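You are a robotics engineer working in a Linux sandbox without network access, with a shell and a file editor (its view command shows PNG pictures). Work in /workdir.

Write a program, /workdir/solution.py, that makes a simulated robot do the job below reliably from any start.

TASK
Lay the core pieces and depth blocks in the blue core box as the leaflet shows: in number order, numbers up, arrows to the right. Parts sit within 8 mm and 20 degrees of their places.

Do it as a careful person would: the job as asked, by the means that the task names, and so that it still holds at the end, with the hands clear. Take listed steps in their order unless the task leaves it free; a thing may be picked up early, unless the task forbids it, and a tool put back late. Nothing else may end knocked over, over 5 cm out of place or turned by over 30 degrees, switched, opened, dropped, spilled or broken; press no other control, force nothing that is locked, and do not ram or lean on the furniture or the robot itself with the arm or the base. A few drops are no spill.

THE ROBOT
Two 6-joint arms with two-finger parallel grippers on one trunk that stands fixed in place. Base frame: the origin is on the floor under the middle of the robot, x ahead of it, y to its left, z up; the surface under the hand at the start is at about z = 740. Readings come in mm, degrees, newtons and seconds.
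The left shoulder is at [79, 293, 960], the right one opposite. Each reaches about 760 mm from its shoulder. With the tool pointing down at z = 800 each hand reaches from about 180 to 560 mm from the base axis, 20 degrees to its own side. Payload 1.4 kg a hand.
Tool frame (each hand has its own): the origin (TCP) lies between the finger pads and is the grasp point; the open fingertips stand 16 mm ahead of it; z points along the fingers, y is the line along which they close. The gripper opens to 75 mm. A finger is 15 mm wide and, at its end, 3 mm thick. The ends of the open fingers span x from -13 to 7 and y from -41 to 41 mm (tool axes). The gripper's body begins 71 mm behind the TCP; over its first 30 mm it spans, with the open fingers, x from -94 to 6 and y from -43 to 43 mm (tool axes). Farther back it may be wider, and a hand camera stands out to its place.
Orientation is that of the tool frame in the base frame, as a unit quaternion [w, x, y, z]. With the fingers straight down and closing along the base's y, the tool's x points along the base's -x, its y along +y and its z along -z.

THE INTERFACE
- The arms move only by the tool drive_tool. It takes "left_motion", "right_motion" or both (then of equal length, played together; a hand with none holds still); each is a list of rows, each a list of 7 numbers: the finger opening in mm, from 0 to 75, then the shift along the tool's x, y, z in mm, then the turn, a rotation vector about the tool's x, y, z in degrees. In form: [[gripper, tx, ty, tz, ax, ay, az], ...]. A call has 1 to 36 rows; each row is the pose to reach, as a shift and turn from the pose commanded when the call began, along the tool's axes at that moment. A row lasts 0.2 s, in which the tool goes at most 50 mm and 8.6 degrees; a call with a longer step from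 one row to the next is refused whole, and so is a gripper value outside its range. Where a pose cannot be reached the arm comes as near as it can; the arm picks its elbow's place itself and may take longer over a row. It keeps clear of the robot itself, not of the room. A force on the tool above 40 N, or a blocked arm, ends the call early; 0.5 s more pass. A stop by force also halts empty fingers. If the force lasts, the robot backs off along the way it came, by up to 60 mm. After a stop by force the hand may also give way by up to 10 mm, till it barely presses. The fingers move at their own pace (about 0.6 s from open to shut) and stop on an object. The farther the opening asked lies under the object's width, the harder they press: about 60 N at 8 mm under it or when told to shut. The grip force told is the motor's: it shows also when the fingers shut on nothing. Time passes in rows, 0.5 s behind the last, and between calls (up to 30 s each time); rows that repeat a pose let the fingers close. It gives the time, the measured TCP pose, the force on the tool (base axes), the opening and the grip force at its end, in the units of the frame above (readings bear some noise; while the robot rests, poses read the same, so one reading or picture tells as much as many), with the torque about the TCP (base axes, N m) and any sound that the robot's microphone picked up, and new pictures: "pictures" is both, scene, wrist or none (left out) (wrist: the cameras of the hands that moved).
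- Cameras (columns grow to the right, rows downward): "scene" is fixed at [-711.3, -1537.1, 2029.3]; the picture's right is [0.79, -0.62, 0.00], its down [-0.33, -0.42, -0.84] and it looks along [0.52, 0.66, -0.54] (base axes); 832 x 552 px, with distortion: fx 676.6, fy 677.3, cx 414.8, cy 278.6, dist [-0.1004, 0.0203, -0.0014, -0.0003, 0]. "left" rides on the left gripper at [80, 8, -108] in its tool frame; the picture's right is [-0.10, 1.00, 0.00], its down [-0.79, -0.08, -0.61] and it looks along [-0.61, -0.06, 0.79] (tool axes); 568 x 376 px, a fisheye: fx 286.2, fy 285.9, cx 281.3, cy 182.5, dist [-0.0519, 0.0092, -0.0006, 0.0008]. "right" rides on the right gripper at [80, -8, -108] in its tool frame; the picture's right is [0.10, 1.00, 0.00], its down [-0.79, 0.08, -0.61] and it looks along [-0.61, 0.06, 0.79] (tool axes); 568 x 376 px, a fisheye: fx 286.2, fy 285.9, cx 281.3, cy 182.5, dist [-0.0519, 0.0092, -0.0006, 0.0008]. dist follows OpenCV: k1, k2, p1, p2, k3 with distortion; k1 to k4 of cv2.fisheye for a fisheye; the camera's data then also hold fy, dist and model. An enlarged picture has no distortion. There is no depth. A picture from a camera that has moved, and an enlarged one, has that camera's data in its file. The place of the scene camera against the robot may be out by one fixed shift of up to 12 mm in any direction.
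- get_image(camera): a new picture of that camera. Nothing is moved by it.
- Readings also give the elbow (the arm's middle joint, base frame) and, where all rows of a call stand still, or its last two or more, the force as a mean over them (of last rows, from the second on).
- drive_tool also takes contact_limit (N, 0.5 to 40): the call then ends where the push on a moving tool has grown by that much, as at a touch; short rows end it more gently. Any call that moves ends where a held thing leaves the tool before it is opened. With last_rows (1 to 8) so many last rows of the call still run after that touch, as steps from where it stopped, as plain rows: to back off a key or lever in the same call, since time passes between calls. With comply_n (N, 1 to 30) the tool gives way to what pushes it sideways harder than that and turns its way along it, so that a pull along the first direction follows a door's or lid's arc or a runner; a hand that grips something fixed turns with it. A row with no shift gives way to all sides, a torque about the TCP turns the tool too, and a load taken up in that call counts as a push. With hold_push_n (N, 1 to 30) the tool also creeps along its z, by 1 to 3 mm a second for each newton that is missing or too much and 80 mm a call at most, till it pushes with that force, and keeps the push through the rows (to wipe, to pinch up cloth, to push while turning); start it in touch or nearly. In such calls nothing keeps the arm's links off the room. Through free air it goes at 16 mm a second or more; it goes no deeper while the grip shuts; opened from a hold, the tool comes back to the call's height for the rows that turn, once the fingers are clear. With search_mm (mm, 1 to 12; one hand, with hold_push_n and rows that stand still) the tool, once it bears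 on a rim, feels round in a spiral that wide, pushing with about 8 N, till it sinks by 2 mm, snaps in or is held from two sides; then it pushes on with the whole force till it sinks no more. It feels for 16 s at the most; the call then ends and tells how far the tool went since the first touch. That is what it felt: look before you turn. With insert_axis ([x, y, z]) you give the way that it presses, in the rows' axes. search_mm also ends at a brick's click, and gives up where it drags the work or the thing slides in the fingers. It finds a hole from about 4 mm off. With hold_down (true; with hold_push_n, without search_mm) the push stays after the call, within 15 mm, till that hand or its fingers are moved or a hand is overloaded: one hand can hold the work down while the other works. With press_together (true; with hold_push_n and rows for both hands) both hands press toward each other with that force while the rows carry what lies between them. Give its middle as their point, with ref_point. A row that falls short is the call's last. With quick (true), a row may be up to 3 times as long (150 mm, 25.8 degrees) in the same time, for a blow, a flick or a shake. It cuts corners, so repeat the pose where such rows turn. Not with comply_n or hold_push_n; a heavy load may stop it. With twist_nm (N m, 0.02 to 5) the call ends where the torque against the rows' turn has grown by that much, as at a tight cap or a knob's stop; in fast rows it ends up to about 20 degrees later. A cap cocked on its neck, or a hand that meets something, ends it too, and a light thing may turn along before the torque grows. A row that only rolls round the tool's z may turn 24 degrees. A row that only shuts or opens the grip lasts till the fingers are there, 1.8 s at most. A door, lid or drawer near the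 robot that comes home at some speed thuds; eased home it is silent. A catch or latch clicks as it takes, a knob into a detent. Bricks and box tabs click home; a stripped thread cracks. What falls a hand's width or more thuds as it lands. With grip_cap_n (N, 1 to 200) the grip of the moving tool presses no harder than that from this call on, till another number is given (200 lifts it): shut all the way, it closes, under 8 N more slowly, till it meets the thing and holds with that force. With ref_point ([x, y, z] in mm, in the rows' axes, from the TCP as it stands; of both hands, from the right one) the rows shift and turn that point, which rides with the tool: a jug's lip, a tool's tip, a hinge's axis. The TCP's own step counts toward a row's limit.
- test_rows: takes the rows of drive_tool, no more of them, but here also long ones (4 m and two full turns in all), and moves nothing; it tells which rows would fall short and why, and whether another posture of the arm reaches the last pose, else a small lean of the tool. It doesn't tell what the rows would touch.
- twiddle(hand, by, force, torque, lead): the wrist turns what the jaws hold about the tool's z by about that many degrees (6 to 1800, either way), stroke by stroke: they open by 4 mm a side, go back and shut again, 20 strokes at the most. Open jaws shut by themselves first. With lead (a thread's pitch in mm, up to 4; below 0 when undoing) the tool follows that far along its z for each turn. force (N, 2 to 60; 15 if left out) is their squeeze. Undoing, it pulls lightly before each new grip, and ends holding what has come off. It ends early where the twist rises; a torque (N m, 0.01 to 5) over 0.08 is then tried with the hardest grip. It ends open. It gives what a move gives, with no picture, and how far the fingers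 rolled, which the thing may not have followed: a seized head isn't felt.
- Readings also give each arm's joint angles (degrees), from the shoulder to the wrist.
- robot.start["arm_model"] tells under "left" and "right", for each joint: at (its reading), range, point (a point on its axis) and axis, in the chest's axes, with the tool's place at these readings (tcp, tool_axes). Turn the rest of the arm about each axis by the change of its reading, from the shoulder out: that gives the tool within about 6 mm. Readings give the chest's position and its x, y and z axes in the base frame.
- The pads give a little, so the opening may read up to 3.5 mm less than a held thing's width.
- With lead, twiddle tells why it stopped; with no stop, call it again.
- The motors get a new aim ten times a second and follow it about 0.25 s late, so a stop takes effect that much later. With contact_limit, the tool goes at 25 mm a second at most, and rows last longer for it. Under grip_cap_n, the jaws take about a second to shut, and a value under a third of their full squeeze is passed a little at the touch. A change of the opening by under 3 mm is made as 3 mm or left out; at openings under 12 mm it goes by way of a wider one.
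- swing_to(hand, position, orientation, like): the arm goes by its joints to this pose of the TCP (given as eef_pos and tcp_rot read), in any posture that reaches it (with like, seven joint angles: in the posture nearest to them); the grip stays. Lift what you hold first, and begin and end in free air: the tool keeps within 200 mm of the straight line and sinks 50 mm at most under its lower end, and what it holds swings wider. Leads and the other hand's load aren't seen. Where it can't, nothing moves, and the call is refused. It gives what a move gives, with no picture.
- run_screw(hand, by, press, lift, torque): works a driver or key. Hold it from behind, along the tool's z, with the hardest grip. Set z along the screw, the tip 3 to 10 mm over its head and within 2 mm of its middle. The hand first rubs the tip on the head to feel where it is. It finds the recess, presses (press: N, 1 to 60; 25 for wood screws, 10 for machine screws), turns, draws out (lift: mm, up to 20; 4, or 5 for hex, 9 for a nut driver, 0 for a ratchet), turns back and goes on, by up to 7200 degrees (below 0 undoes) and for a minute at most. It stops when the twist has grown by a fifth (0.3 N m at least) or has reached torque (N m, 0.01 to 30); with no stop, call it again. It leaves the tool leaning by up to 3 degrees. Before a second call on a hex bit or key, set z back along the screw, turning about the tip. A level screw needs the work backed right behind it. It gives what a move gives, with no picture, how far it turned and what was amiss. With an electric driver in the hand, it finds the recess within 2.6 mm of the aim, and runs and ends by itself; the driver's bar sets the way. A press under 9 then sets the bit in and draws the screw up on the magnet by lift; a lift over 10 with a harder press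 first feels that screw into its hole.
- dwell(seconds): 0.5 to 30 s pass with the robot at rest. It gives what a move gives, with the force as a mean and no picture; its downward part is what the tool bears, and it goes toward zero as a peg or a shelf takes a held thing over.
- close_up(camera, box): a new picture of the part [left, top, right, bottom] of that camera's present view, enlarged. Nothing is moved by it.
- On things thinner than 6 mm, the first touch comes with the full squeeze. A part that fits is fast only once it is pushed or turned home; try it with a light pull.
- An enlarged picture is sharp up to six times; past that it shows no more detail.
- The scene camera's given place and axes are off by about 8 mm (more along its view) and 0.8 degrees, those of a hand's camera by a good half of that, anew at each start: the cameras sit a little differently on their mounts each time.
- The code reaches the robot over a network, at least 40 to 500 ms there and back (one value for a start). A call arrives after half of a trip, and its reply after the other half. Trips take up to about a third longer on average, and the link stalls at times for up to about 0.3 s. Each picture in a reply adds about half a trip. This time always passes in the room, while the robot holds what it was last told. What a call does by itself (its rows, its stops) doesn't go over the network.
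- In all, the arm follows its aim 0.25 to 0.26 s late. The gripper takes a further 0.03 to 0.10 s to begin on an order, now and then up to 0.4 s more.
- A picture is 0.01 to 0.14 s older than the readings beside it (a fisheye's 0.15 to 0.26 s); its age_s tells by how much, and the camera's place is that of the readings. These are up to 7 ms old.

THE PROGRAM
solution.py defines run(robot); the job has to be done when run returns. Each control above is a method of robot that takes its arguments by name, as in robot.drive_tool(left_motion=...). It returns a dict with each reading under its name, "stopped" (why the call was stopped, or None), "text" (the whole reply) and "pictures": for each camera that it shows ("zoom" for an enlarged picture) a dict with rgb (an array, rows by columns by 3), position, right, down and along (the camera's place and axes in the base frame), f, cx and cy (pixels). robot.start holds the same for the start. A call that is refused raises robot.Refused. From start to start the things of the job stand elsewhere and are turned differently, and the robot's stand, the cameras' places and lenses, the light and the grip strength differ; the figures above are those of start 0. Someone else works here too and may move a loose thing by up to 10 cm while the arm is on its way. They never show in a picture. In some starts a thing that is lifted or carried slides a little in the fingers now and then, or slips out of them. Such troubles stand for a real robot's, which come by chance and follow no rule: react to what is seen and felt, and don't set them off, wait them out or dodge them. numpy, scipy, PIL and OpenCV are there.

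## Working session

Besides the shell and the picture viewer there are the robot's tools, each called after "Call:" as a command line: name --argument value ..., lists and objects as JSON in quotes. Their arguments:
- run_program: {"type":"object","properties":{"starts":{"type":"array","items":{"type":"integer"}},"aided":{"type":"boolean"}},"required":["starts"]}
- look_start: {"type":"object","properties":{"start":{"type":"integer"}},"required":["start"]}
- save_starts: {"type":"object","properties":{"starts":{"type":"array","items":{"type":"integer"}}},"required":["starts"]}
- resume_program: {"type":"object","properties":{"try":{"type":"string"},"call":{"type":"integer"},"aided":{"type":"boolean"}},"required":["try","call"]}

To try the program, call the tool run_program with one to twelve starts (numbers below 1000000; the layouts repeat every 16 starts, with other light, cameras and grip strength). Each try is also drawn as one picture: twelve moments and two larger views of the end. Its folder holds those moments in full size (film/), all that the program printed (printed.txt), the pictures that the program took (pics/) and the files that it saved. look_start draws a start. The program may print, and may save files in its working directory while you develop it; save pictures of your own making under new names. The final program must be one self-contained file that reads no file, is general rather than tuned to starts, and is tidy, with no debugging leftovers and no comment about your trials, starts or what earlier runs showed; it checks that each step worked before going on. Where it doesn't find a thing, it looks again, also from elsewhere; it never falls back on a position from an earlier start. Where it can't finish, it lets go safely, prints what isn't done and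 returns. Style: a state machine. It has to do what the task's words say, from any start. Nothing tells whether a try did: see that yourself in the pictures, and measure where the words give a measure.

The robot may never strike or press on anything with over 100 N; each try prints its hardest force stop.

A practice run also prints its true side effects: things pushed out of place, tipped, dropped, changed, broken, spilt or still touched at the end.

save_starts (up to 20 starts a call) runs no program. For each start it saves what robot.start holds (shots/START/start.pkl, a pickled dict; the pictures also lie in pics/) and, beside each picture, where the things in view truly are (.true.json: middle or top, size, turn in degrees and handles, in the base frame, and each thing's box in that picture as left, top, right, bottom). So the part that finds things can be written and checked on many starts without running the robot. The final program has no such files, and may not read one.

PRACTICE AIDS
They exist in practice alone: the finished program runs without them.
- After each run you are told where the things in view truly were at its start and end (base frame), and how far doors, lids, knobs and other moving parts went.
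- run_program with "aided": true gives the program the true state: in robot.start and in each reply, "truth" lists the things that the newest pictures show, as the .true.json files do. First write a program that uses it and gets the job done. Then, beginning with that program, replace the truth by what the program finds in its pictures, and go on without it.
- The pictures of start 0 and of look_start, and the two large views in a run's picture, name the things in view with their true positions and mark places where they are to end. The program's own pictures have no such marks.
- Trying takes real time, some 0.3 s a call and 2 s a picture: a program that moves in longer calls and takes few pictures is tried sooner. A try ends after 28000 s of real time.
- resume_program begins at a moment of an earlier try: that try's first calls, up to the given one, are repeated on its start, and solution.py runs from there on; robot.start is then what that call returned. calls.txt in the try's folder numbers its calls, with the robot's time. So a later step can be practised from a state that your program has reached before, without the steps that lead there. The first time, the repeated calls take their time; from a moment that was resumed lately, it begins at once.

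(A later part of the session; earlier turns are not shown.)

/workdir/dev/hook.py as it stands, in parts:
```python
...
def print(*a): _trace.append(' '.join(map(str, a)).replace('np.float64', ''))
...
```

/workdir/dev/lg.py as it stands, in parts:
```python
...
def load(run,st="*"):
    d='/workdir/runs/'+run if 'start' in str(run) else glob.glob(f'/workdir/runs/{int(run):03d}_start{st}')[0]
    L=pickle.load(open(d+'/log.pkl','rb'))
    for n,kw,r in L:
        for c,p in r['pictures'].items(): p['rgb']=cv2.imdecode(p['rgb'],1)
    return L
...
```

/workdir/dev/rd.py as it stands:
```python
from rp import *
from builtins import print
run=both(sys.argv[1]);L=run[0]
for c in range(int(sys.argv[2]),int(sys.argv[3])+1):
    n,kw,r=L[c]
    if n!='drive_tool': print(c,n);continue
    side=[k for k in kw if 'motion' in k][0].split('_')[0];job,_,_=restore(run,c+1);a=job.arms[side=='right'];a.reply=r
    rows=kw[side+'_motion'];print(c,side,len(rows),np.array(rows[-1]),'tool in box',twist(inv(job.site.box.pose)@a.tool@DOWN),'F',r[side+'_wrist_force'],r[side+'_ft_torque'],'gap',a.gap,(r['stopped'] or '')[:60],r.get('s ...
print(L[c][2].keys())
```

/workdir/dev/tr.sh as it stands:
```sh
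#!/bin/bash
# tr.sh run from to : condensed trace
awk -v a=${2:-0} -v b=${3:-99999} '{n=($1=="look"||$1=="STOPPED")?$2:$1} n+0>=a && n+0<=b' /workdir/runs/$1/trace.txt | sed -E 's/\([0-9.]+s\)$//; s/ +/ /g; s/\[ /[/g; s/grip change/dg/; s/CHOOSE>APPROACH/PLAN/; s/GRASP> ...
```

View /tmp/m.png

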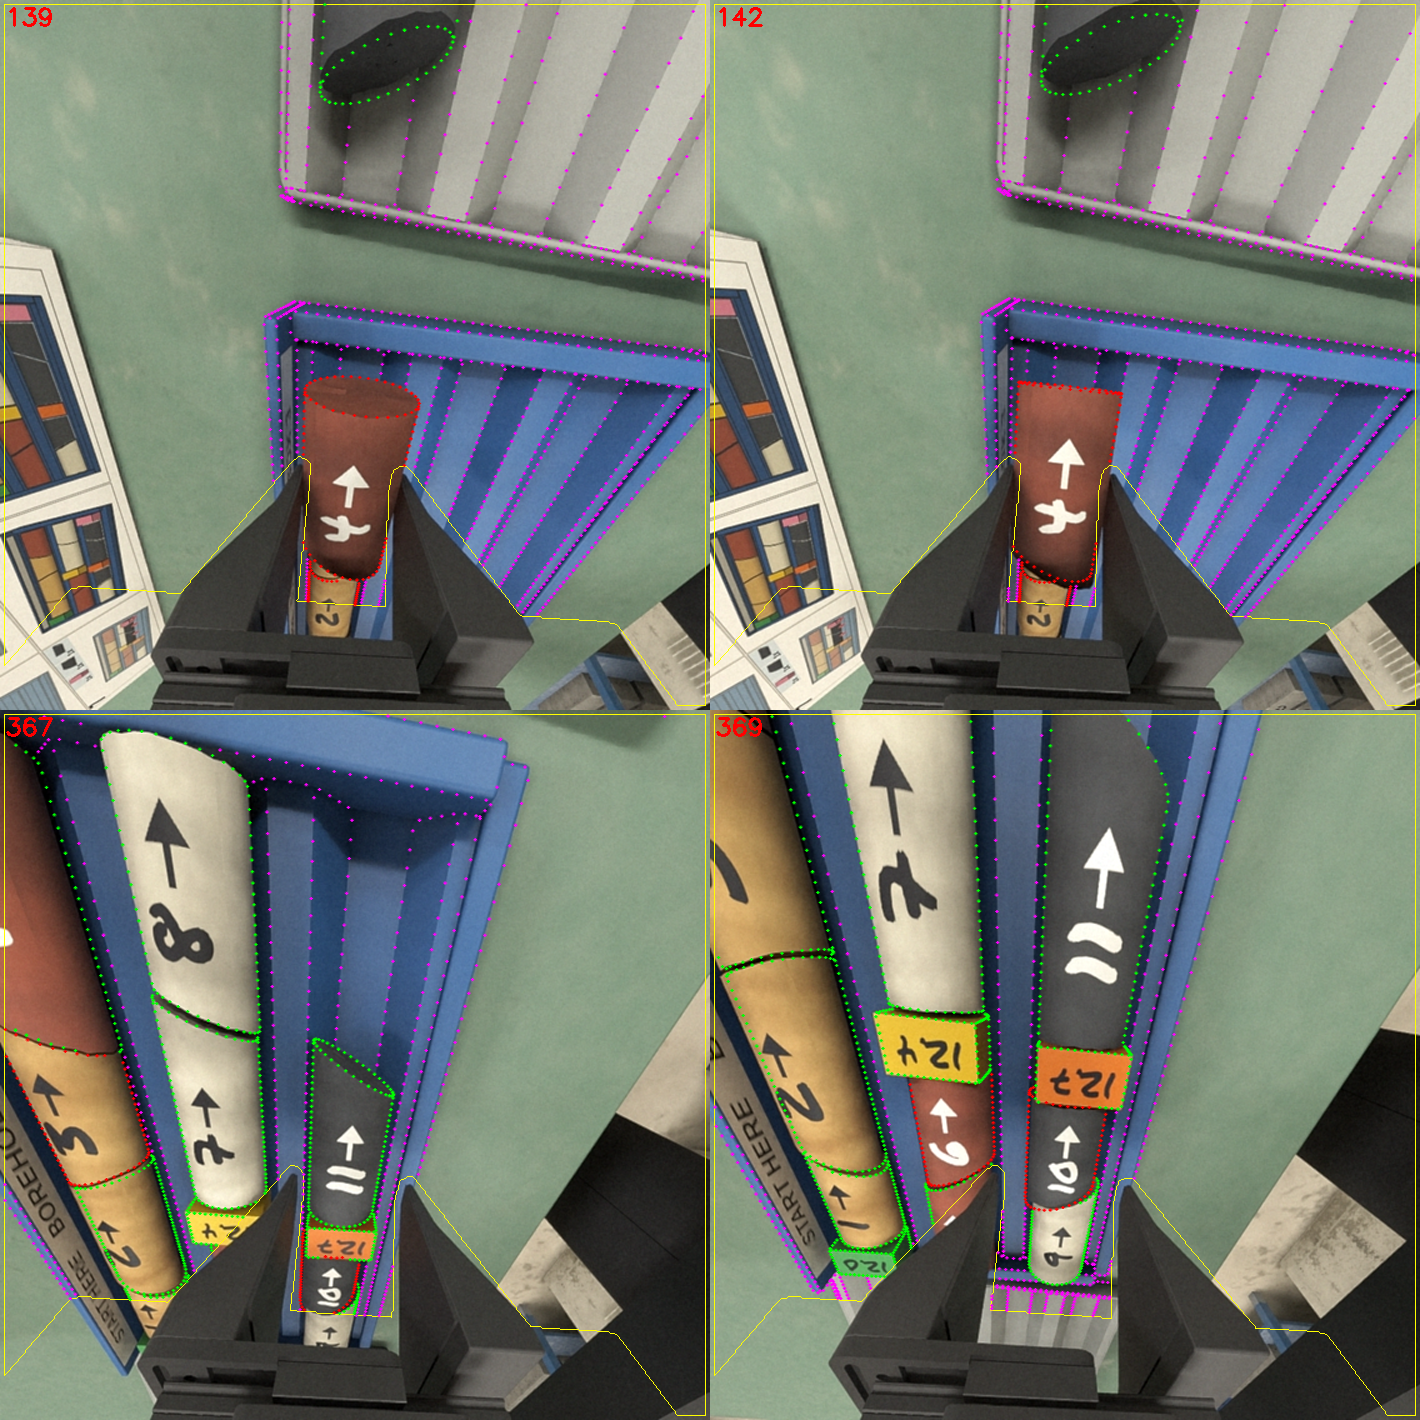

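```bash
cd /workdir; sed -i "s/| cut -c1-/| sed -E 's\/stopped in row ([0-9]+) \\\\((left|right) hand\\\\): the force on the tool changed.*\/touch row \\\\1\/; s\/ x \\\\(\\\\(.*\/\/' | cut -c1-/" dev/tr.sh; dev/tr.sh 011_start6 25 480 | grep -v -E "GRASP g|CARRY g|LOWER m|REL .* off \[[^L]*$" | head -120
```

```text
 look 25 right [0.91, 0.78] [0.4 -0.4 -0.3] 0.8s 3:?; 10:[582.8 -242.9 765. ] y-91 r-0 p0; 11:[379. -242.3 764.9] y90 r0 p0
25 SURVEY>CHOOSE 
 look 27 right [0.82] [0.5 0.3 0.1] 0.5s 3:[378.4 -358.4 765. ] y-90 r1 p-0
27 SEARCH>CHOOSE 
27 PLAN 12.0:[449.3 313.5 765.1] y-92 r-2 p-0 | left cost 1.5 HOME -> [566. 188. 769.]  [-2. -16.] -> [0. -16.]
 look 42 left [0.95, 0.8] [-0.7 -1.2 -1. ] 0.2s 12.0:[566.4 183.6 769.5] y-89 r0 p1
42 PLAN 1:[515.4 -243.5 765. ] y-90 r-0 p-0 | right cost 6.3 relay -> [434. 58. 769.]  [-0. -16.] -> [-1. 16.]
57 PLAN 1:[433.9 59. 769.6] y92 r0 p0 | left cost 1.8 HOME -> [568. 143. 769.]  [-4. -0.] -> [4. 0.]
75 PLAN 2:[587.4 428.7 765.1] y90 r1 p0 | left cost 8.1 HOME -> [570. 67. 769.]  [4. 16.] -> [4. -16.]
94 PLAN 2:[567.6 64.5 768.5] y-89 r14 p0 | left cost 12.1 relay -> [501. 137. 775.]  [4. -16.] -> [-10. -16.]
 look 103 left [0.95] [-1.6 -0.3 -0.1] 0.2s 1:[570.4 144. 769.3] y-88 r-1 p-0
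 look 108 left [0.97] [-0.4 0. -0.2] 0.2s 2:[501.8 135.1 769.5] y-89 r-0 p0
108 PLAN 2:[501.8 135.1 769.5] y-89 r-0 p0 | left cost 2.8 HOME -> [570. 66. 769.]  [4. -16.] -> [5. -16.]
124 PLAN 2:[452.2 309.4 764.9] y-91 r-0 p-0 | left cost 2.7 HOME -> [571. 66. 769.]  [4. -16.] -> [4. -16.]
137 PLAN 3:[378.2 -357.4 765. ] y-90 r0 p0 | right cost 5.7 HOME -> [573. -15. 769.]  [4. 16.] -> [7. 16.]
 look 147 right [0.95] [-0.1 0.2 -1.9] 0.5s BOX MOVED [4. 8.8 0. 0. 0. -0.6] 12.0:[575.3 193.5 769.3] y-88 r1 p0; 1:[577. 150.4 769.4] y-89 r-1 p0; 2:[574.7 66. 769.5] y-90 r-6 p-0
 look 155 right [0.95] [-0.1 0.2 -0.9] 0.3s 1:[576.4 143.6 769.4] y-89 r-0 p0
155 PLAN 4:[383.4 431. 765. ] y-90 r-2 p0 | left cost 11.1 relay -> [508. -16. 769.]  [-0. -8.] -> [2. -8.]
173 PLAN 4:[506.7 -16.1 769.4] y-90 r-0 p0 | right cost 3.7 HOME -> [576. -84. 769.]  [4. 16.] -> [4. 16.]
190 PLAN 2:[574.2 63.8 769.4] y-90 r-0 p0 | left cost 5.1 HOME -> [575. 74. 769.]  [8. -8.] -> [8. -8.]
 look 203 left [0.82, 0.87] [-0.5 0.4 -0.2] 0.7s BOX MOVED [-0.8 -7.8 0. 0. 0. 0. ] 12.0:[572.8 186.1 769.2] y-88 r0 p0; 1:[574.3 133.7 769.4] y-89 r-1 p-0
209 PLAN 1:[574.4 133.8 769.4] y-89 r-1 p-0 | left cost 1.9 HOME -> [574. 143. 769.]  [4. -8.] -> [5. -8.]
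 look 211 left [0.96, 0.77] [0.1 0.7 0.6] 0.3s 1:[574.5 142.3 769.4] y-88 r-0 p0
211 APPROACH>CHOOSE 
211 PLAN 2:[452. 311.1 765.1] y-90 r-1 p0 | left cost 3.3 HOME -> [574. 66. 769.]  [4. -16.] -> [4. -16.]
 look 220 left [0.97] [-0.1 0. -0.7] 0.2s 3:[577. -16.3 770.1] y-90 r-0 p2 LOOSE
228 PLAN 4:[517.4 -237.3 765. ] y-90 r-1 p-0 | right cost 1.7 HOME -> [575. -91. 769.]  [4. 8.] -> [5. 8.]
246 PLAN 3:[578.1 -14.2 772.5] y-90 r-1 p0 LOOSE | right cost 6.5 HOME -> [575. -15. 769.]  [11. 16.] -> [8. 16.]
259 PLAN 4:[517.7 -237. 764.9] y-91 r-2 p0 | right cost 1.8 HOME -> [576. -91. 769.]  [4. 8.] -> [6. 8.]
273 PLAN 4:[517. -235.3 764.9] y-90 r-2 p0 | right cost 1.9 HOME -> [577. -91. 769.]  [4. 8.] -> [6. 8.]
286 PLAN 5:[584.2 -356. 764.8] y90 r-0 p0 | right cost 4.4 relay -> [441. 5. 769.]  [4. -0.] -> [4. 0.]
 STOPPED 287 stopped in row 15 (right hand): the force on the tool passed its limit at 40 N (the readings are from after the stop); the commanded pose is now the measured one
 look 288 right [0.91, 0.79] [-0. -0. -0.4] 0.9s BOX MOVED [7.3 1.3 0. 0. 0. 0.2] 12.0:[582.9 187.7 769.3] y-88 r1 p0; 1:[583.7 143.4 769.4] y-89 r-0 p0; 2:[582.2 68.6 769.5] y-90 r-11 p0; 3:[585.5 -1
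288 APPROACH>CHOOSE 
 STOPPED 289 stopped in row 4 (right hand): the force on the tool passed its limit at 40 N (the readings are from after the stop); the commanded pose is now the measured one
 look 290 right [0.52, 0.58] [-0.5 0.2 0.2] 0.9s 3:[586.1 -14.1 776.4] y-90 r-0 p0 LOOSE; 4:[587.4 -89.7 775.8] y-89 r-1 p0 LOOSE
 STOPPED 291 stopped in row 5 (right hand): the force on the tool passed its limit at 40 N (the readings are from after the stop); the commanded pose is now the measured one
 look 292 right [0.92, 0.8] [-0.4 -0.7 -1.1] 0.4s 3:[586.1 -13.9 769.6] y-90 r-0 p-0; 4:[587.3 -90.4 769.7] y-89 r-1 p-0
 STOPPED 293 stopped in row 5 (right hand): the force on the tool passed its limit at 40 N (the readings are from after the stop); the commanded pose is now the measured one
 look 294 right FAILED 0.7s 
 STOPPED 295 stopped in row 8 (right hand): the force on the tool passed its limit at 40 N (the readings are from after the stop); the commanded pose is now the measured one
 look 296 right [0.9, 0.76] [0. 0. 0.5] 1.0s 5:[589.6 -356.8 764.9] y90 r-1 p0; 8:[522. -357.7 765. ] y-90 r-1 p0; 10:[589.8 -241.5 764.9] y-90 r1 p0; 11:[386.2 -241.6 764.9] y90 r-0 p0; 12.9:[454.2 -
296 SEARCH>CHOOSE 
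296 PLAN 5:[589.6 -356.8 764.9] y90 r-1 p0 | right cost 5.6 relay -> [447. 5. 769.]  [8. -0.] -> [7. -0.]
 STOPPED 297 stopped in row 5 (right hand): the force on the tool passed its limit at 40 N (the readings are from after the stop); the commanded pose is now the measured one
 look 298 right [0.45, 0.52] [0. -0. 0.5] 1.6s BOX MOVED [-14.7 1.8 0. 0. 0. 0.1] 12.0:[566.2 189.2 769.3] y-88 r1 p0; 1:[567.1 144.9 769.4] y-89 r-0 p0; 2:[565.5 70.1 769.5] y-90 r-11 p0; 3:[597.2 -3
298 APPROACH>CHOOSE 
298 PLAN 4:[596.4 -86.3 769.3] y-86 r-3 p-6 LOOSE | right cost 10.4 relay -> [533. -233. 765.]  [11. 9.] -> [15. 2.]
 STOPPED 299 stopped in row 2 (right hand): the force on the tool passed its limit at 40 N (the readings are from after the stop); the commanded pose is now the measured one
 look 300 right [0.55, 0.74] [0. 0. -1.9] 1.1s BOX MOVED [-3.5 -0.7 0. 0. 0. -0.1] 12.0:[563. 188.3 769.3] y-88 r1 p0; 1:[563.8 144. 769.4] y-89 r-0 p0; 2:[562.1 69.2 769.5] y-90 r-11 p0; 4:[594.9 -87
300 APPROACH>CHOOSE 
300 PLAN 4:[594.9 -87.2 769.7] y-85 r9 p-5 LOOSE | right cost 6.7 relay -> [528. -234. 765.]  [11. 9.] -> [3. 3.]
 STOPPED 301 stopped in row 3 (right hand): the force on the tool passed its limit at 40 N (the readings are from after the stop); the commanded pose is now the measured one
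 look 302 right [0.51, 0.59] [-0.4 0.2 -2.1] 0.9s 3:[594.2 -5.1 766.3] y-87 r-2 p-3 LOOSE; 4:[592.5 -88.5 770.8] y-87 r-1 p-4 LOOSE; 5:[596.7 -360.9 765. ] y89 r4 p-0
302 APPROACH>CHOOSE 
302 PLAN 4:[592.5 -88.5 770.8] y-87 r-1 p-4 LOOSE | right cost 9.5 relay -> [528. -234. 765.]  [11. 9.] -> [13. 4.]
 STOPPED 303 stopped in row 2 (right hand): the force on the tool passed its limit at 40 N (the readings are from after the stop); the commanded pose is now the measured one
 look 304 right [0.53, 0.74] [0.7 -0.2 -2.4] 0.8s 5:[595.3 -358.2 765. ] y90 r2 p-0
 STOPPED 305 touch row 18
 look 307 right FAILED 0.7s 
307 GRASP>CHOOSE gap 55.8 dg [0. -0. 0. -0. 0. 0.] F [-1.1, -0.4, -1.5] 
307 PLAN 4:[590.4 -90.4 771.7] y-89 r0 p-2 LOOSE | right cost 9.1 relay -> [528. -234. 765.]  [8. 8.] -> [8. 6.]
 look 309 right FAILED 0.6s 
309 APPROACH>CHOOSE 
 look 311 right FAILED 0.7s 
 look 313 right [0.43, 0.75] [0. 0. 0.6] 0.9s BOX MOVED [-10.2 -0.6 0. 0. 0. 0.1] 12.0:[552.6 187.6 769.3] y-88 r1 p0; 1:[553.4 143.3 769.4] y-89 r-0 p0; 2:[551.8 68.5 769.5] y-90 r-11 p0; 4:[580.6 -9
313 SEARCH>CHOOSE 
313 PLAN 4:[580.6 -90.6 769.8] y-88 r-1 p-3 LOOSE | right cost 7.0 relay -> [519. -266. 765.]  [8. 8.] -> [9. 5.]
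 look 315 right [0.46, 0.69] [0.4 0.4 0.3] 0.8s 3:[578.4 -14.1 770.8] y-90 r-0 p-0 LOOSE
 STOPPED 316 touch row 4
 look 318 right FAILED 0.4s 
318 GRASP>CHOOSE gap 55.8 dg [-0. -0. 0. -0. 0. -0.] F [5.1, 1.0, 0.3] 
318 PLAN 4:[579.7 -89.8 769.9] y-89 r-0 p-0 LOOSE | right cost 6.8 relay -> [518. -267. 765.]  [4. 16.] -> [4. 16.]
 look 320 right FAILED 0.6s 
320 APPROACH>CHOOSE 
 look 322 right FAILED 0.6s 
 look 324 right FAILED 0.6s 
 look 326 right FAILED 0.6s 
 look 331 left FAILED 0.5s 
 look 335 right FAILED 0.5s 
 look 339 left [0.93] [0.2 0.5 0.7] 0.7s BOX MOVED [24.2 -1.2 0. 0. 0. -0.3] 12.0:[577.5 185.5 769.3] y-88 r1 p0; 1:[578.1 141.3 769.4] y-89 r-0 p0; 2:[576.2 65.6 769.3] y-90 r-0 p0; 4:[579.5 -92.9 76
339 SEARCH>CHOOSE 
339 PLAN 5:[586. -358.1 765. ] y90 r2 p-0 | right cost 4.5 relay -> [442. 4. 769.]  [4. -0.] -> [6. 0.]
 look 344 right [0.76] [0.4 0.3 0.6] 0.3s 12.9:[449.6 -358.4 765.2] y-90 r-1 p-0
354 PLAN 2:[577.4 69. 769.2] y-90 r4 p-0 | left cost 6.5 HOME -> [578. 66. 769.]  [12. -8.] -> [8. -8.]
 look 359 left [0.98] [-0.1 -0.1 0.1] 0.3s 2:[575.7 66.1 769.3] y-90 r-0 p-0
369 PLAN 5:[443.6 3.5 769.3] y90 r-8 p0 | left cost 0.8 HOME -> [510. 157. 769.]  [8. -0.] -> [-0. 0.]
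 look 372 left [0.96] [0.3 -0.1 0.8] 0.3s 4:[576.2 -87.6 773.4] y-89 r1 p0 LOOSE; 5:[443.6 3.6 769.4] y90 r0 p-0
372 APPROACH>CHOOSE 
372 PLAN 4:[576.2 -87.6 773.4] y-89 r1 p0 LOOSE | right cost 2.4 HOME -> [579. -91. 769.]  [8. 8.] -> [7. 8.]
 look 377 right [0.92, 0.65] [0.5 -0.5 0.6] 0.3s 4:[579.8 -91.4 769.1] y-90 r-3 p0
380 GRASP>CHOOSE gap 55.9 dg [0. 0. 0. 0. -0. -0.] F [-6.7, -1.2, -0.6] 
380 PLAN 5:[444.4 3.3 769.2] y90 r-5 p-0 | left cost 0.7 HOME -> [510. 157. 769.]  [4. -0.] -> [1. -0.]
 look 385 left [0.96] [0.5 0.1 0.8] 0.3s 2:[578.2 66.9 769.5] y-90 r0 p0; 4:[576.2 -86.4 774.5] y-89 r-0 p-0 LOOSE
397 PLAN 4:[576.2 -86.4 774.5] y-89 r-0 p-0 LOOSE | right cost 2.7 HOME -> [579. -91. 769.]  [8. 8.] -> [8. 8.]
 look 402 right [0.93, 0.67] [0.9 -0.5 0.5] 0.3s 4:[580.3 -91. 769.2] y-89 r-3 p-0
402 APPROACH>CHOOSE 
402 PLAN 6:[520.3 312.5 765. ] y-90 r-1 p-0 | left cost 0.0 HOME -> [510. 85. 769.]  [-0. 0.] -> [1. -0.]
418 PLAN 12.4:[459.7 -240. 768.3] y-90 r0 p-1 LOOSE | right cost 4.9 relay -> [443. -65. 769.]  [0. 0.] -> [0. -1.]
 look 422 right [0.82, 0.84] [0.3 -0.2 0.6] 0.3s 12.4:[450.3 -242.1 765.2] y-90 r-1 p-0
422 APPROACH>CHOOSE 
422 PLAN 12.4:[450.3 -242.1 765.2] y-90 r-1 p-0 | right cost 4.9 relay -> [443. -64. 769.]  [-1. -0.] -> [0. -0.]
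 look 437 right [0.94, 0.85] [0.6 -0.3 0.2] 0.2s 12.4:[444.3 -67.6 773.5] y-90 r-0 p-0 LOOSE
437 PLAN 12.4:[444.3 -67.6 773.5] y-90 r-0 p-0 LOOSE | left cost 2.3 HOME -> [511. 43. 769.]  [-0. -23.] -> [0. -24.]
 look 441 left [0.93, 0.85] [0.6 0.4 0.4] 0.3s 12.4:[443.9 -65.7 769.7] y-91 r-1 p0
453 PLAN 7:[453.2 428.9 765.1] y-90 r1 p0 | left cost 2.2 HOME -> [511. -17. 769.]  [-0. -16.] -> [-0. -16.]
467 PLAN 8:[517.7 -358.2 765. ] y-90 r-1 p-0 | right cost 0.2 HOME -> [511. -98. 769.]  [-0. -0.] -> [1. -0.]
 look 471 right [0.8] [0.9 0.8 0.4] 0.4s 8:[520.6 -328. 766.1] y-90 r-1 p-0 LOOSE
471 APPROACH>CHOOSE 
471 PLAN 8:[520.6 -328. 766.1] y-90 r-1 p-0 LOOSE | right cost 0.3 HOME -> [511. -98. 769.]  [0. -0.] -> [1. -0.]
```

```bash
cd /workdir/dev; sed -i "s/'gap',a.gap,/'gap',a.gap,'q',np.array(r[side+'_joint angles']).round().astype(int),/; s/^print(L\[c\].*//; s/(r\['stopped'\] or '')\[:60\]/(r['stopped'] or '')[:18]/; s/r\[side+'_ft_torque'\],//" rd.py; python rd.py 011_start6 282 305 | grep -v close_up; python rp.py 011_start6 286 288 290 292; python - <<'E'
from rp import *
L=load('011_start6');print(L[287][2]['text'][:1500]);print(np.array(L[287][1]['right_motion']))
E
```

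```text
282 right 6 [ 0.  -4.1 -3.5 44.7  0.6  0.5 -0. ] tool in box [126.   73.4  47.5   4.8   7.5   0.6] F [-4.6, -1.2, -2.2] gap 41.8 q [ 16  67   0  46  57  82 106]  
283 right 3 [ 0.   1.5 -2.1  4.4  0.3  0.2 -0.1] tool in box [123.5  71.9  42.9   4.9   7.7   0.6] F [-4.4, -0.9, -2.3] gap 41.8 q [ 16  67   0  47  56  82 107]  
284 right 3 [48.  0.  0.  0.  0.  0.  0.] tool in box [121.4  74.6  47.1   5.2   8.1   0.7] F [-5.8, -1.4, 0.2] gap 47.8 q [ 16  67   0  46  56  82 107]  
285 right 6 [ 48.    9.8   8.2 -53.4  -0.   -0.   -0. ] tool in box [122.8  75.7 102.1   5.4   8.2   0.4] F [0.8, 1.5, 0.5] gap 47.8 q [ 16  66   0  36  67  82 107]  
287 right 36 [  56.  -230.6    6.9  -53.4   11.7   -1.7 -157.4] tool in box [177.6  60.8  93.3   6.5   5.2  37.8] F [-1.6, 0.7, -2.1] gap 55.8 q [11 71  0 25 74 82 64] stopped in row 15  
289 right 36 [  75.  -111.4  -86.1  -64.6   16.4    2.3 -137.5] tool in box [177.8  60.9 109.7   9.5   4.7  38.1] F [-2.3, -1.3, 0.1] gap 74.8 q [11 69  0 26 72 82 64] stopped in row 4 ( 
291 right 22 [  75.  -163.8  -94.2  -70.1    8.1  -17.   -52. ] tool in box [193.4  58.5 118.2   9.6   3.3  42.1] F [4.7, 0.0, 0.5] gap 74.8 q [10 68  0 25 74 83 59] stopped in row 5 ( 
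293 right 32 [  75.   -72.7  -51.1  -35.2    7.     4.8 -137.4] tool in box [198.2  53.4 100.2   8.    3.3  46.6] F [-7.0, -0.9, -4.3] gap 74.8 q [10 70  0 25 74 83 54] stopped in row 5 ( 
295 right 36 [  75.  -164.2 -146.1  -65.5   15.4    5.3 -131.2] tool in box [213.4  55.3 115.7  10.3   1.1  56. ] F [6.1, 0.7, 0.6] gap 74.8 q [ 9 68  0 26 73 84 44] stopped in row 8 ( 
297 right 34 [  48.  -113.1 -143.9    3.9    7.1    3.6 -123.7] tool in box [218.4  53.8 111.8   9.6   1.1  60.3] F [6.3, 1.9, -0.7] gap 47.8 q [ 8 69  0 25 74 84 39] stopped in row 5 ( 
299 right 23 [56.  29.  93.4 28.9 -5.4  1.2 56.4] tool in box [220.7  66.8 104.3   8.8   1.5  60.2] F [4.8, 0.8, -0.3] gap 55.8 q [ 8 70  0 26 74 84 39] stopped in row 2 ( 
301 right 25 [56.  27.8 94.9 21.5 -6.2  1.1 55.2] tool in box [219.8  73.1 100.6   9.1   1.5  60.3] F [5.3, 0.6, -0.1] gap 55.8 q [ 8 70  0 25 73 84 39] stopped in row 3 ( 
303 right 26 [56.  31.  92.2 14.6 -5.9  0.8 56.4] tool in box [219.7  70.1 100.7   8.6   1.6  60.4] F [7.2, 0.2, -1.9] gap 55.8 q [ 8 70  0 26 74 84 39] stopped in row 2 ( 
305 right 19 [56.  35.7 81.1 64.5 -6.5 -2.6 58.1] tool in box [124.   95.8  66.8  13.5   6.1   2.1] F [-9.1, -2.7, 2.2] gap 55.9 q [ 17  59   0  58  45  86 106] stopped in row 18  
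286 [0.9, 0.66] 0.3s 2:[574.9  67.1 769.5] y-90 r-11 p0; 3:[577.9 -15.4 769.5] y-90 r0 p-0; 4:[578.8 -91.2 769.2] y-89 r-3 p-0
288 [0.91, 0.79] 0.7s 3:[585.5 -14.2 769.5] y-90 r0 p-0; 4:[586.6 -90.5 769.5] y-89 r-2 p0; 12.4:[ 456.1 -241.1  765. ] y-90 r-1 p0
290 [0.52, 0.58] 0.8s 3:[586.1 -14.1 776.4] y-90 r-0 p0 LOOSE; 4:[587.4 -89.7 775.8] y-89 r-1 p0 LOOSE; 12.4:[ 456.6 -242.2  765.1] y-90 r-1 p-2
292 [0.92, 0.8] 0.3s 3:[586.1 -13.9 769.6] y-90 r-0 p-0; 4:[587.3 -90.4 769.7] y-89 r-1 p-0; 12.4:[ 457.2 -240.9  765. ] y-90 r-1 p0; 8:[ 525.3 -357.1  765. ] y-90 r-0 p0
time: 726.3
left_eef_pos: [253.3, 493.1, 959.0]
left_tcp_rot: [0.003, -0.275, 0.962, -0.003]
left_wrist_force: [-0.6, -0.9, 0.2]
left_ft_torque: [0.0, 0.01, -0.02]
left_finger_gap: 47.9
left_finger_force: 0.0
left_joint angles: [-43.4, 9.6, 0.0, 98.8, 71.4, 89.6, -11.5]
left_elbow: [106.9, 343.9, 1220.2]
right_eef_pos: [578.2, -136.9, 841.7]
right_tcp_rot: [0.024, 0.441, 0.891, 0.103]
right_wrist_force: [-1.6, 0.7, -2.1]
right_ft_torque: [-0.05, 0.07, 0.04]
right_finger_gap: 55.8
right_finger_force: 0.1
right_joint angles: [11.0, 71.4, 0.0, 25.4, 73.9, 82.4, 64.2]
right_elbow: [325.1, -248.0, 1043.9]
right joints allow a turn about the tool's z of: [50.0, 0.0]
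chest position: [-0.1, 0.1, 959.9]
chest axes: [[1.0, 0.0, 0.0], [0.0, 1.0, 0.0], [0.0, 0.0, 1.0]]
stops so far: 1, the hardest at 40 N
stopped in row 15 (right hand): the force on the tool passed its limit at 40 N (the readings are from after the stop); the commanded pose is now the measured one
[[  56.     3.2   -0.2  -15.1   -0.     0.     0. ]
 [  56.     3.3   -0.1  -15.7   -0.     0.     0. ]
 [  56.    -0.1    0.1  -16.2   -0.    -0.1   -2.3]
 [  56.    -4.     0.4  -16.8   -0.1   -0.3   -4.9]
 [  56.    -8.2    0.7  -17.3   -0.1   -0.5   -7.7]
 [  56.   -12.7    1.   -18.    -0.1   -0.7  -10.8]
 [  56.   -17.7    1.5  -18.7   -0.1   -0.9  -14.2]
 [  56.   -23.2    0.8  -19.3   -0.    -1.1  -17.8]
 [  56.   -29.4   -0.9  -19.9    0.    -1.3  -21.6]
 [  56.   -35.9   -2.7  -20.6    0.1   -1.5  -25.7]
 [  56.   -42.7   -4.6  -21.2    0.2   -1.8  -30. ]
 [  56.   -49.8   -6.6  -21.9    0.3   -2.   -34.4]
 [  56.   -57.1   -8.6  -22.7    0.5   -2.3  -39.1]
 [  56.   -64.7  -10.6  -23.5    0.6   -2.5  -43.9]
 [  56.   -72.4  -12.5  -24.3    0.9   -2.8  -48.9]
 [  56.   -80.3  -14.4  -25.1    1.1   -3.   -54.1]
 [  56.   -88.3  -16.   -26.     1.4   -3.3  -59.3]
 [  56.   -96.4  -17.5  -27.     1.7   -3.5  -64.7]
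 [  56.  -104.6  -18.7  -28.     2.1   -3.7  -70.2]
 [  56.  -112.8  -19.7  -29.1    2.5   -3.8  -75.7]
 [  56.  -121.1  -20.3  -30.3    2.9   -4.   -81.3]
 [  56.  -129.3  -20.5  -31.5    3.4   -4.1  -86.9]
 [  56.  -137.4  -20.3  -32.8    3.9   -4.2  -92.5]
 [  56.  -145.6  -19.8  -34.2    4.4   -4.2  -98.1]
 [  56.  -153.6  -18.9  -35.6    5.    -4.2 -103.6]
 [  56.  -161.5  -17.6  -37.1    5.6   -4.2 -109.2]
 [  56.  -169.3  -16.   -38.6    6.2   -4.1 -114.6]
 [  56.  -176.9  -14.1  -40.2    6.8   -4.  -120. ]
 [  56.  -184.3  -11.9  -41.8    7.4   -3.8 -125.2]
 [  56.  -191.6   -9.5  -43.5    8.    -3.6 -130.3]
 [  56.  -198.7   -6.9  -45.2    8.7   -3.4 -135.3]
 [  56.  -205.5   -4.2  -46.9    9.3   -3.1 -140.1]
 [  56.  -212.2   -1.4  -48.5    9.9   -2.8 -144.7]
 [  56.  -218.6    1.4  -50.2   10.6   -2.5 -149.2]
 [  56.  -224.7    4.1  -51.8   11.2   -2.1 -153.4]
 [  56.  -230.6    6.9  -53.4   11.7   -1.7 -157.4]]
```

View /tmp/m.png

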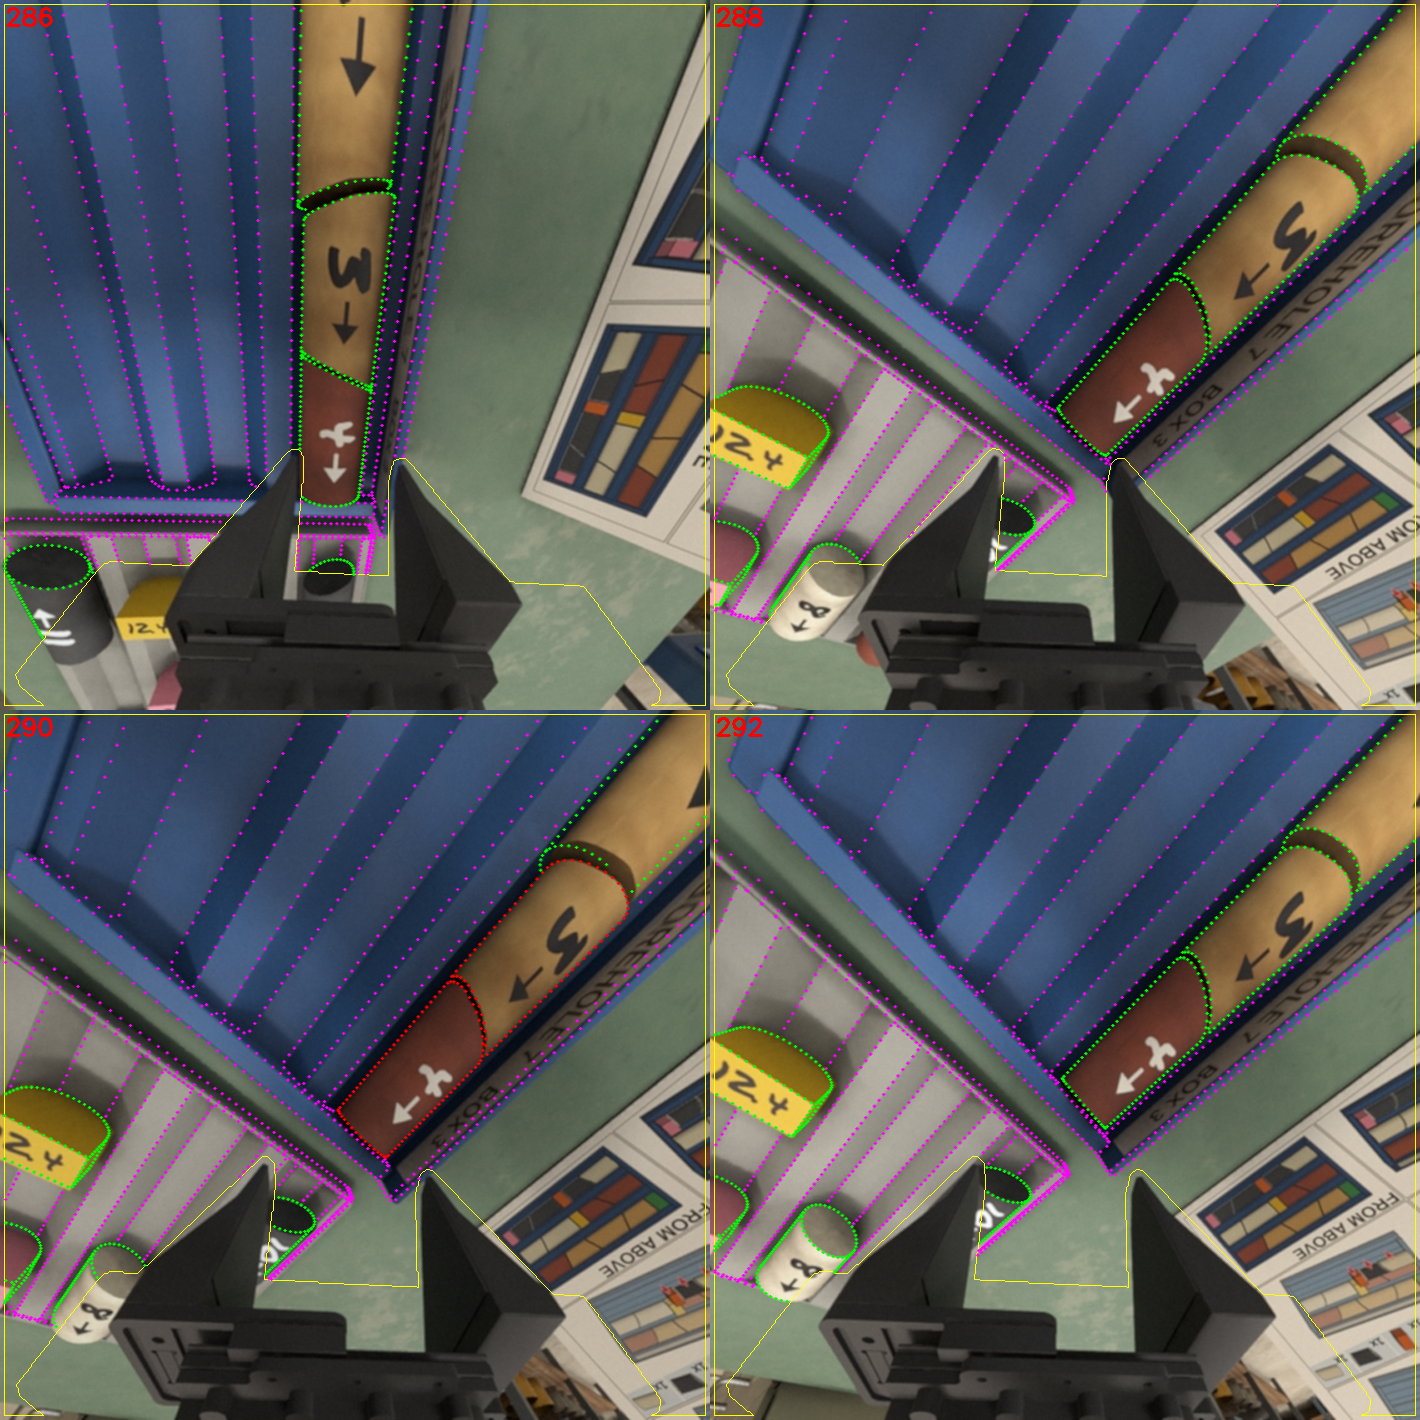

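```bash
cd /workdir; ls; wc -l src/*.py; ls runs | tail -20; cat build.sh
```

```text
build.sh
dev
pics
runs
shots
solution.py
src
start0
   78 src/1_head.py
  144 src/2_geometry.py
  138 src/3_things.py
  177 src/4_arm.py
  185 src/5_view.py
  188 src/6_world.py
  240 src/7_parts.py
  232 src/8_plan.py
  306 src/9_job.py
 1688 total
002_start2
003_start2
004_start0
005_start0
006_start0
007_start0
007_start14
007_start3
008_start6
009_start0
009_start6
010_start0
011_start0
011_start2
011_start6
011_start7
#!/bin/bash
# build.sh [extra dev files...]
cd /workdir; cat src/[0-9]*.py "$@" > solution.py
```

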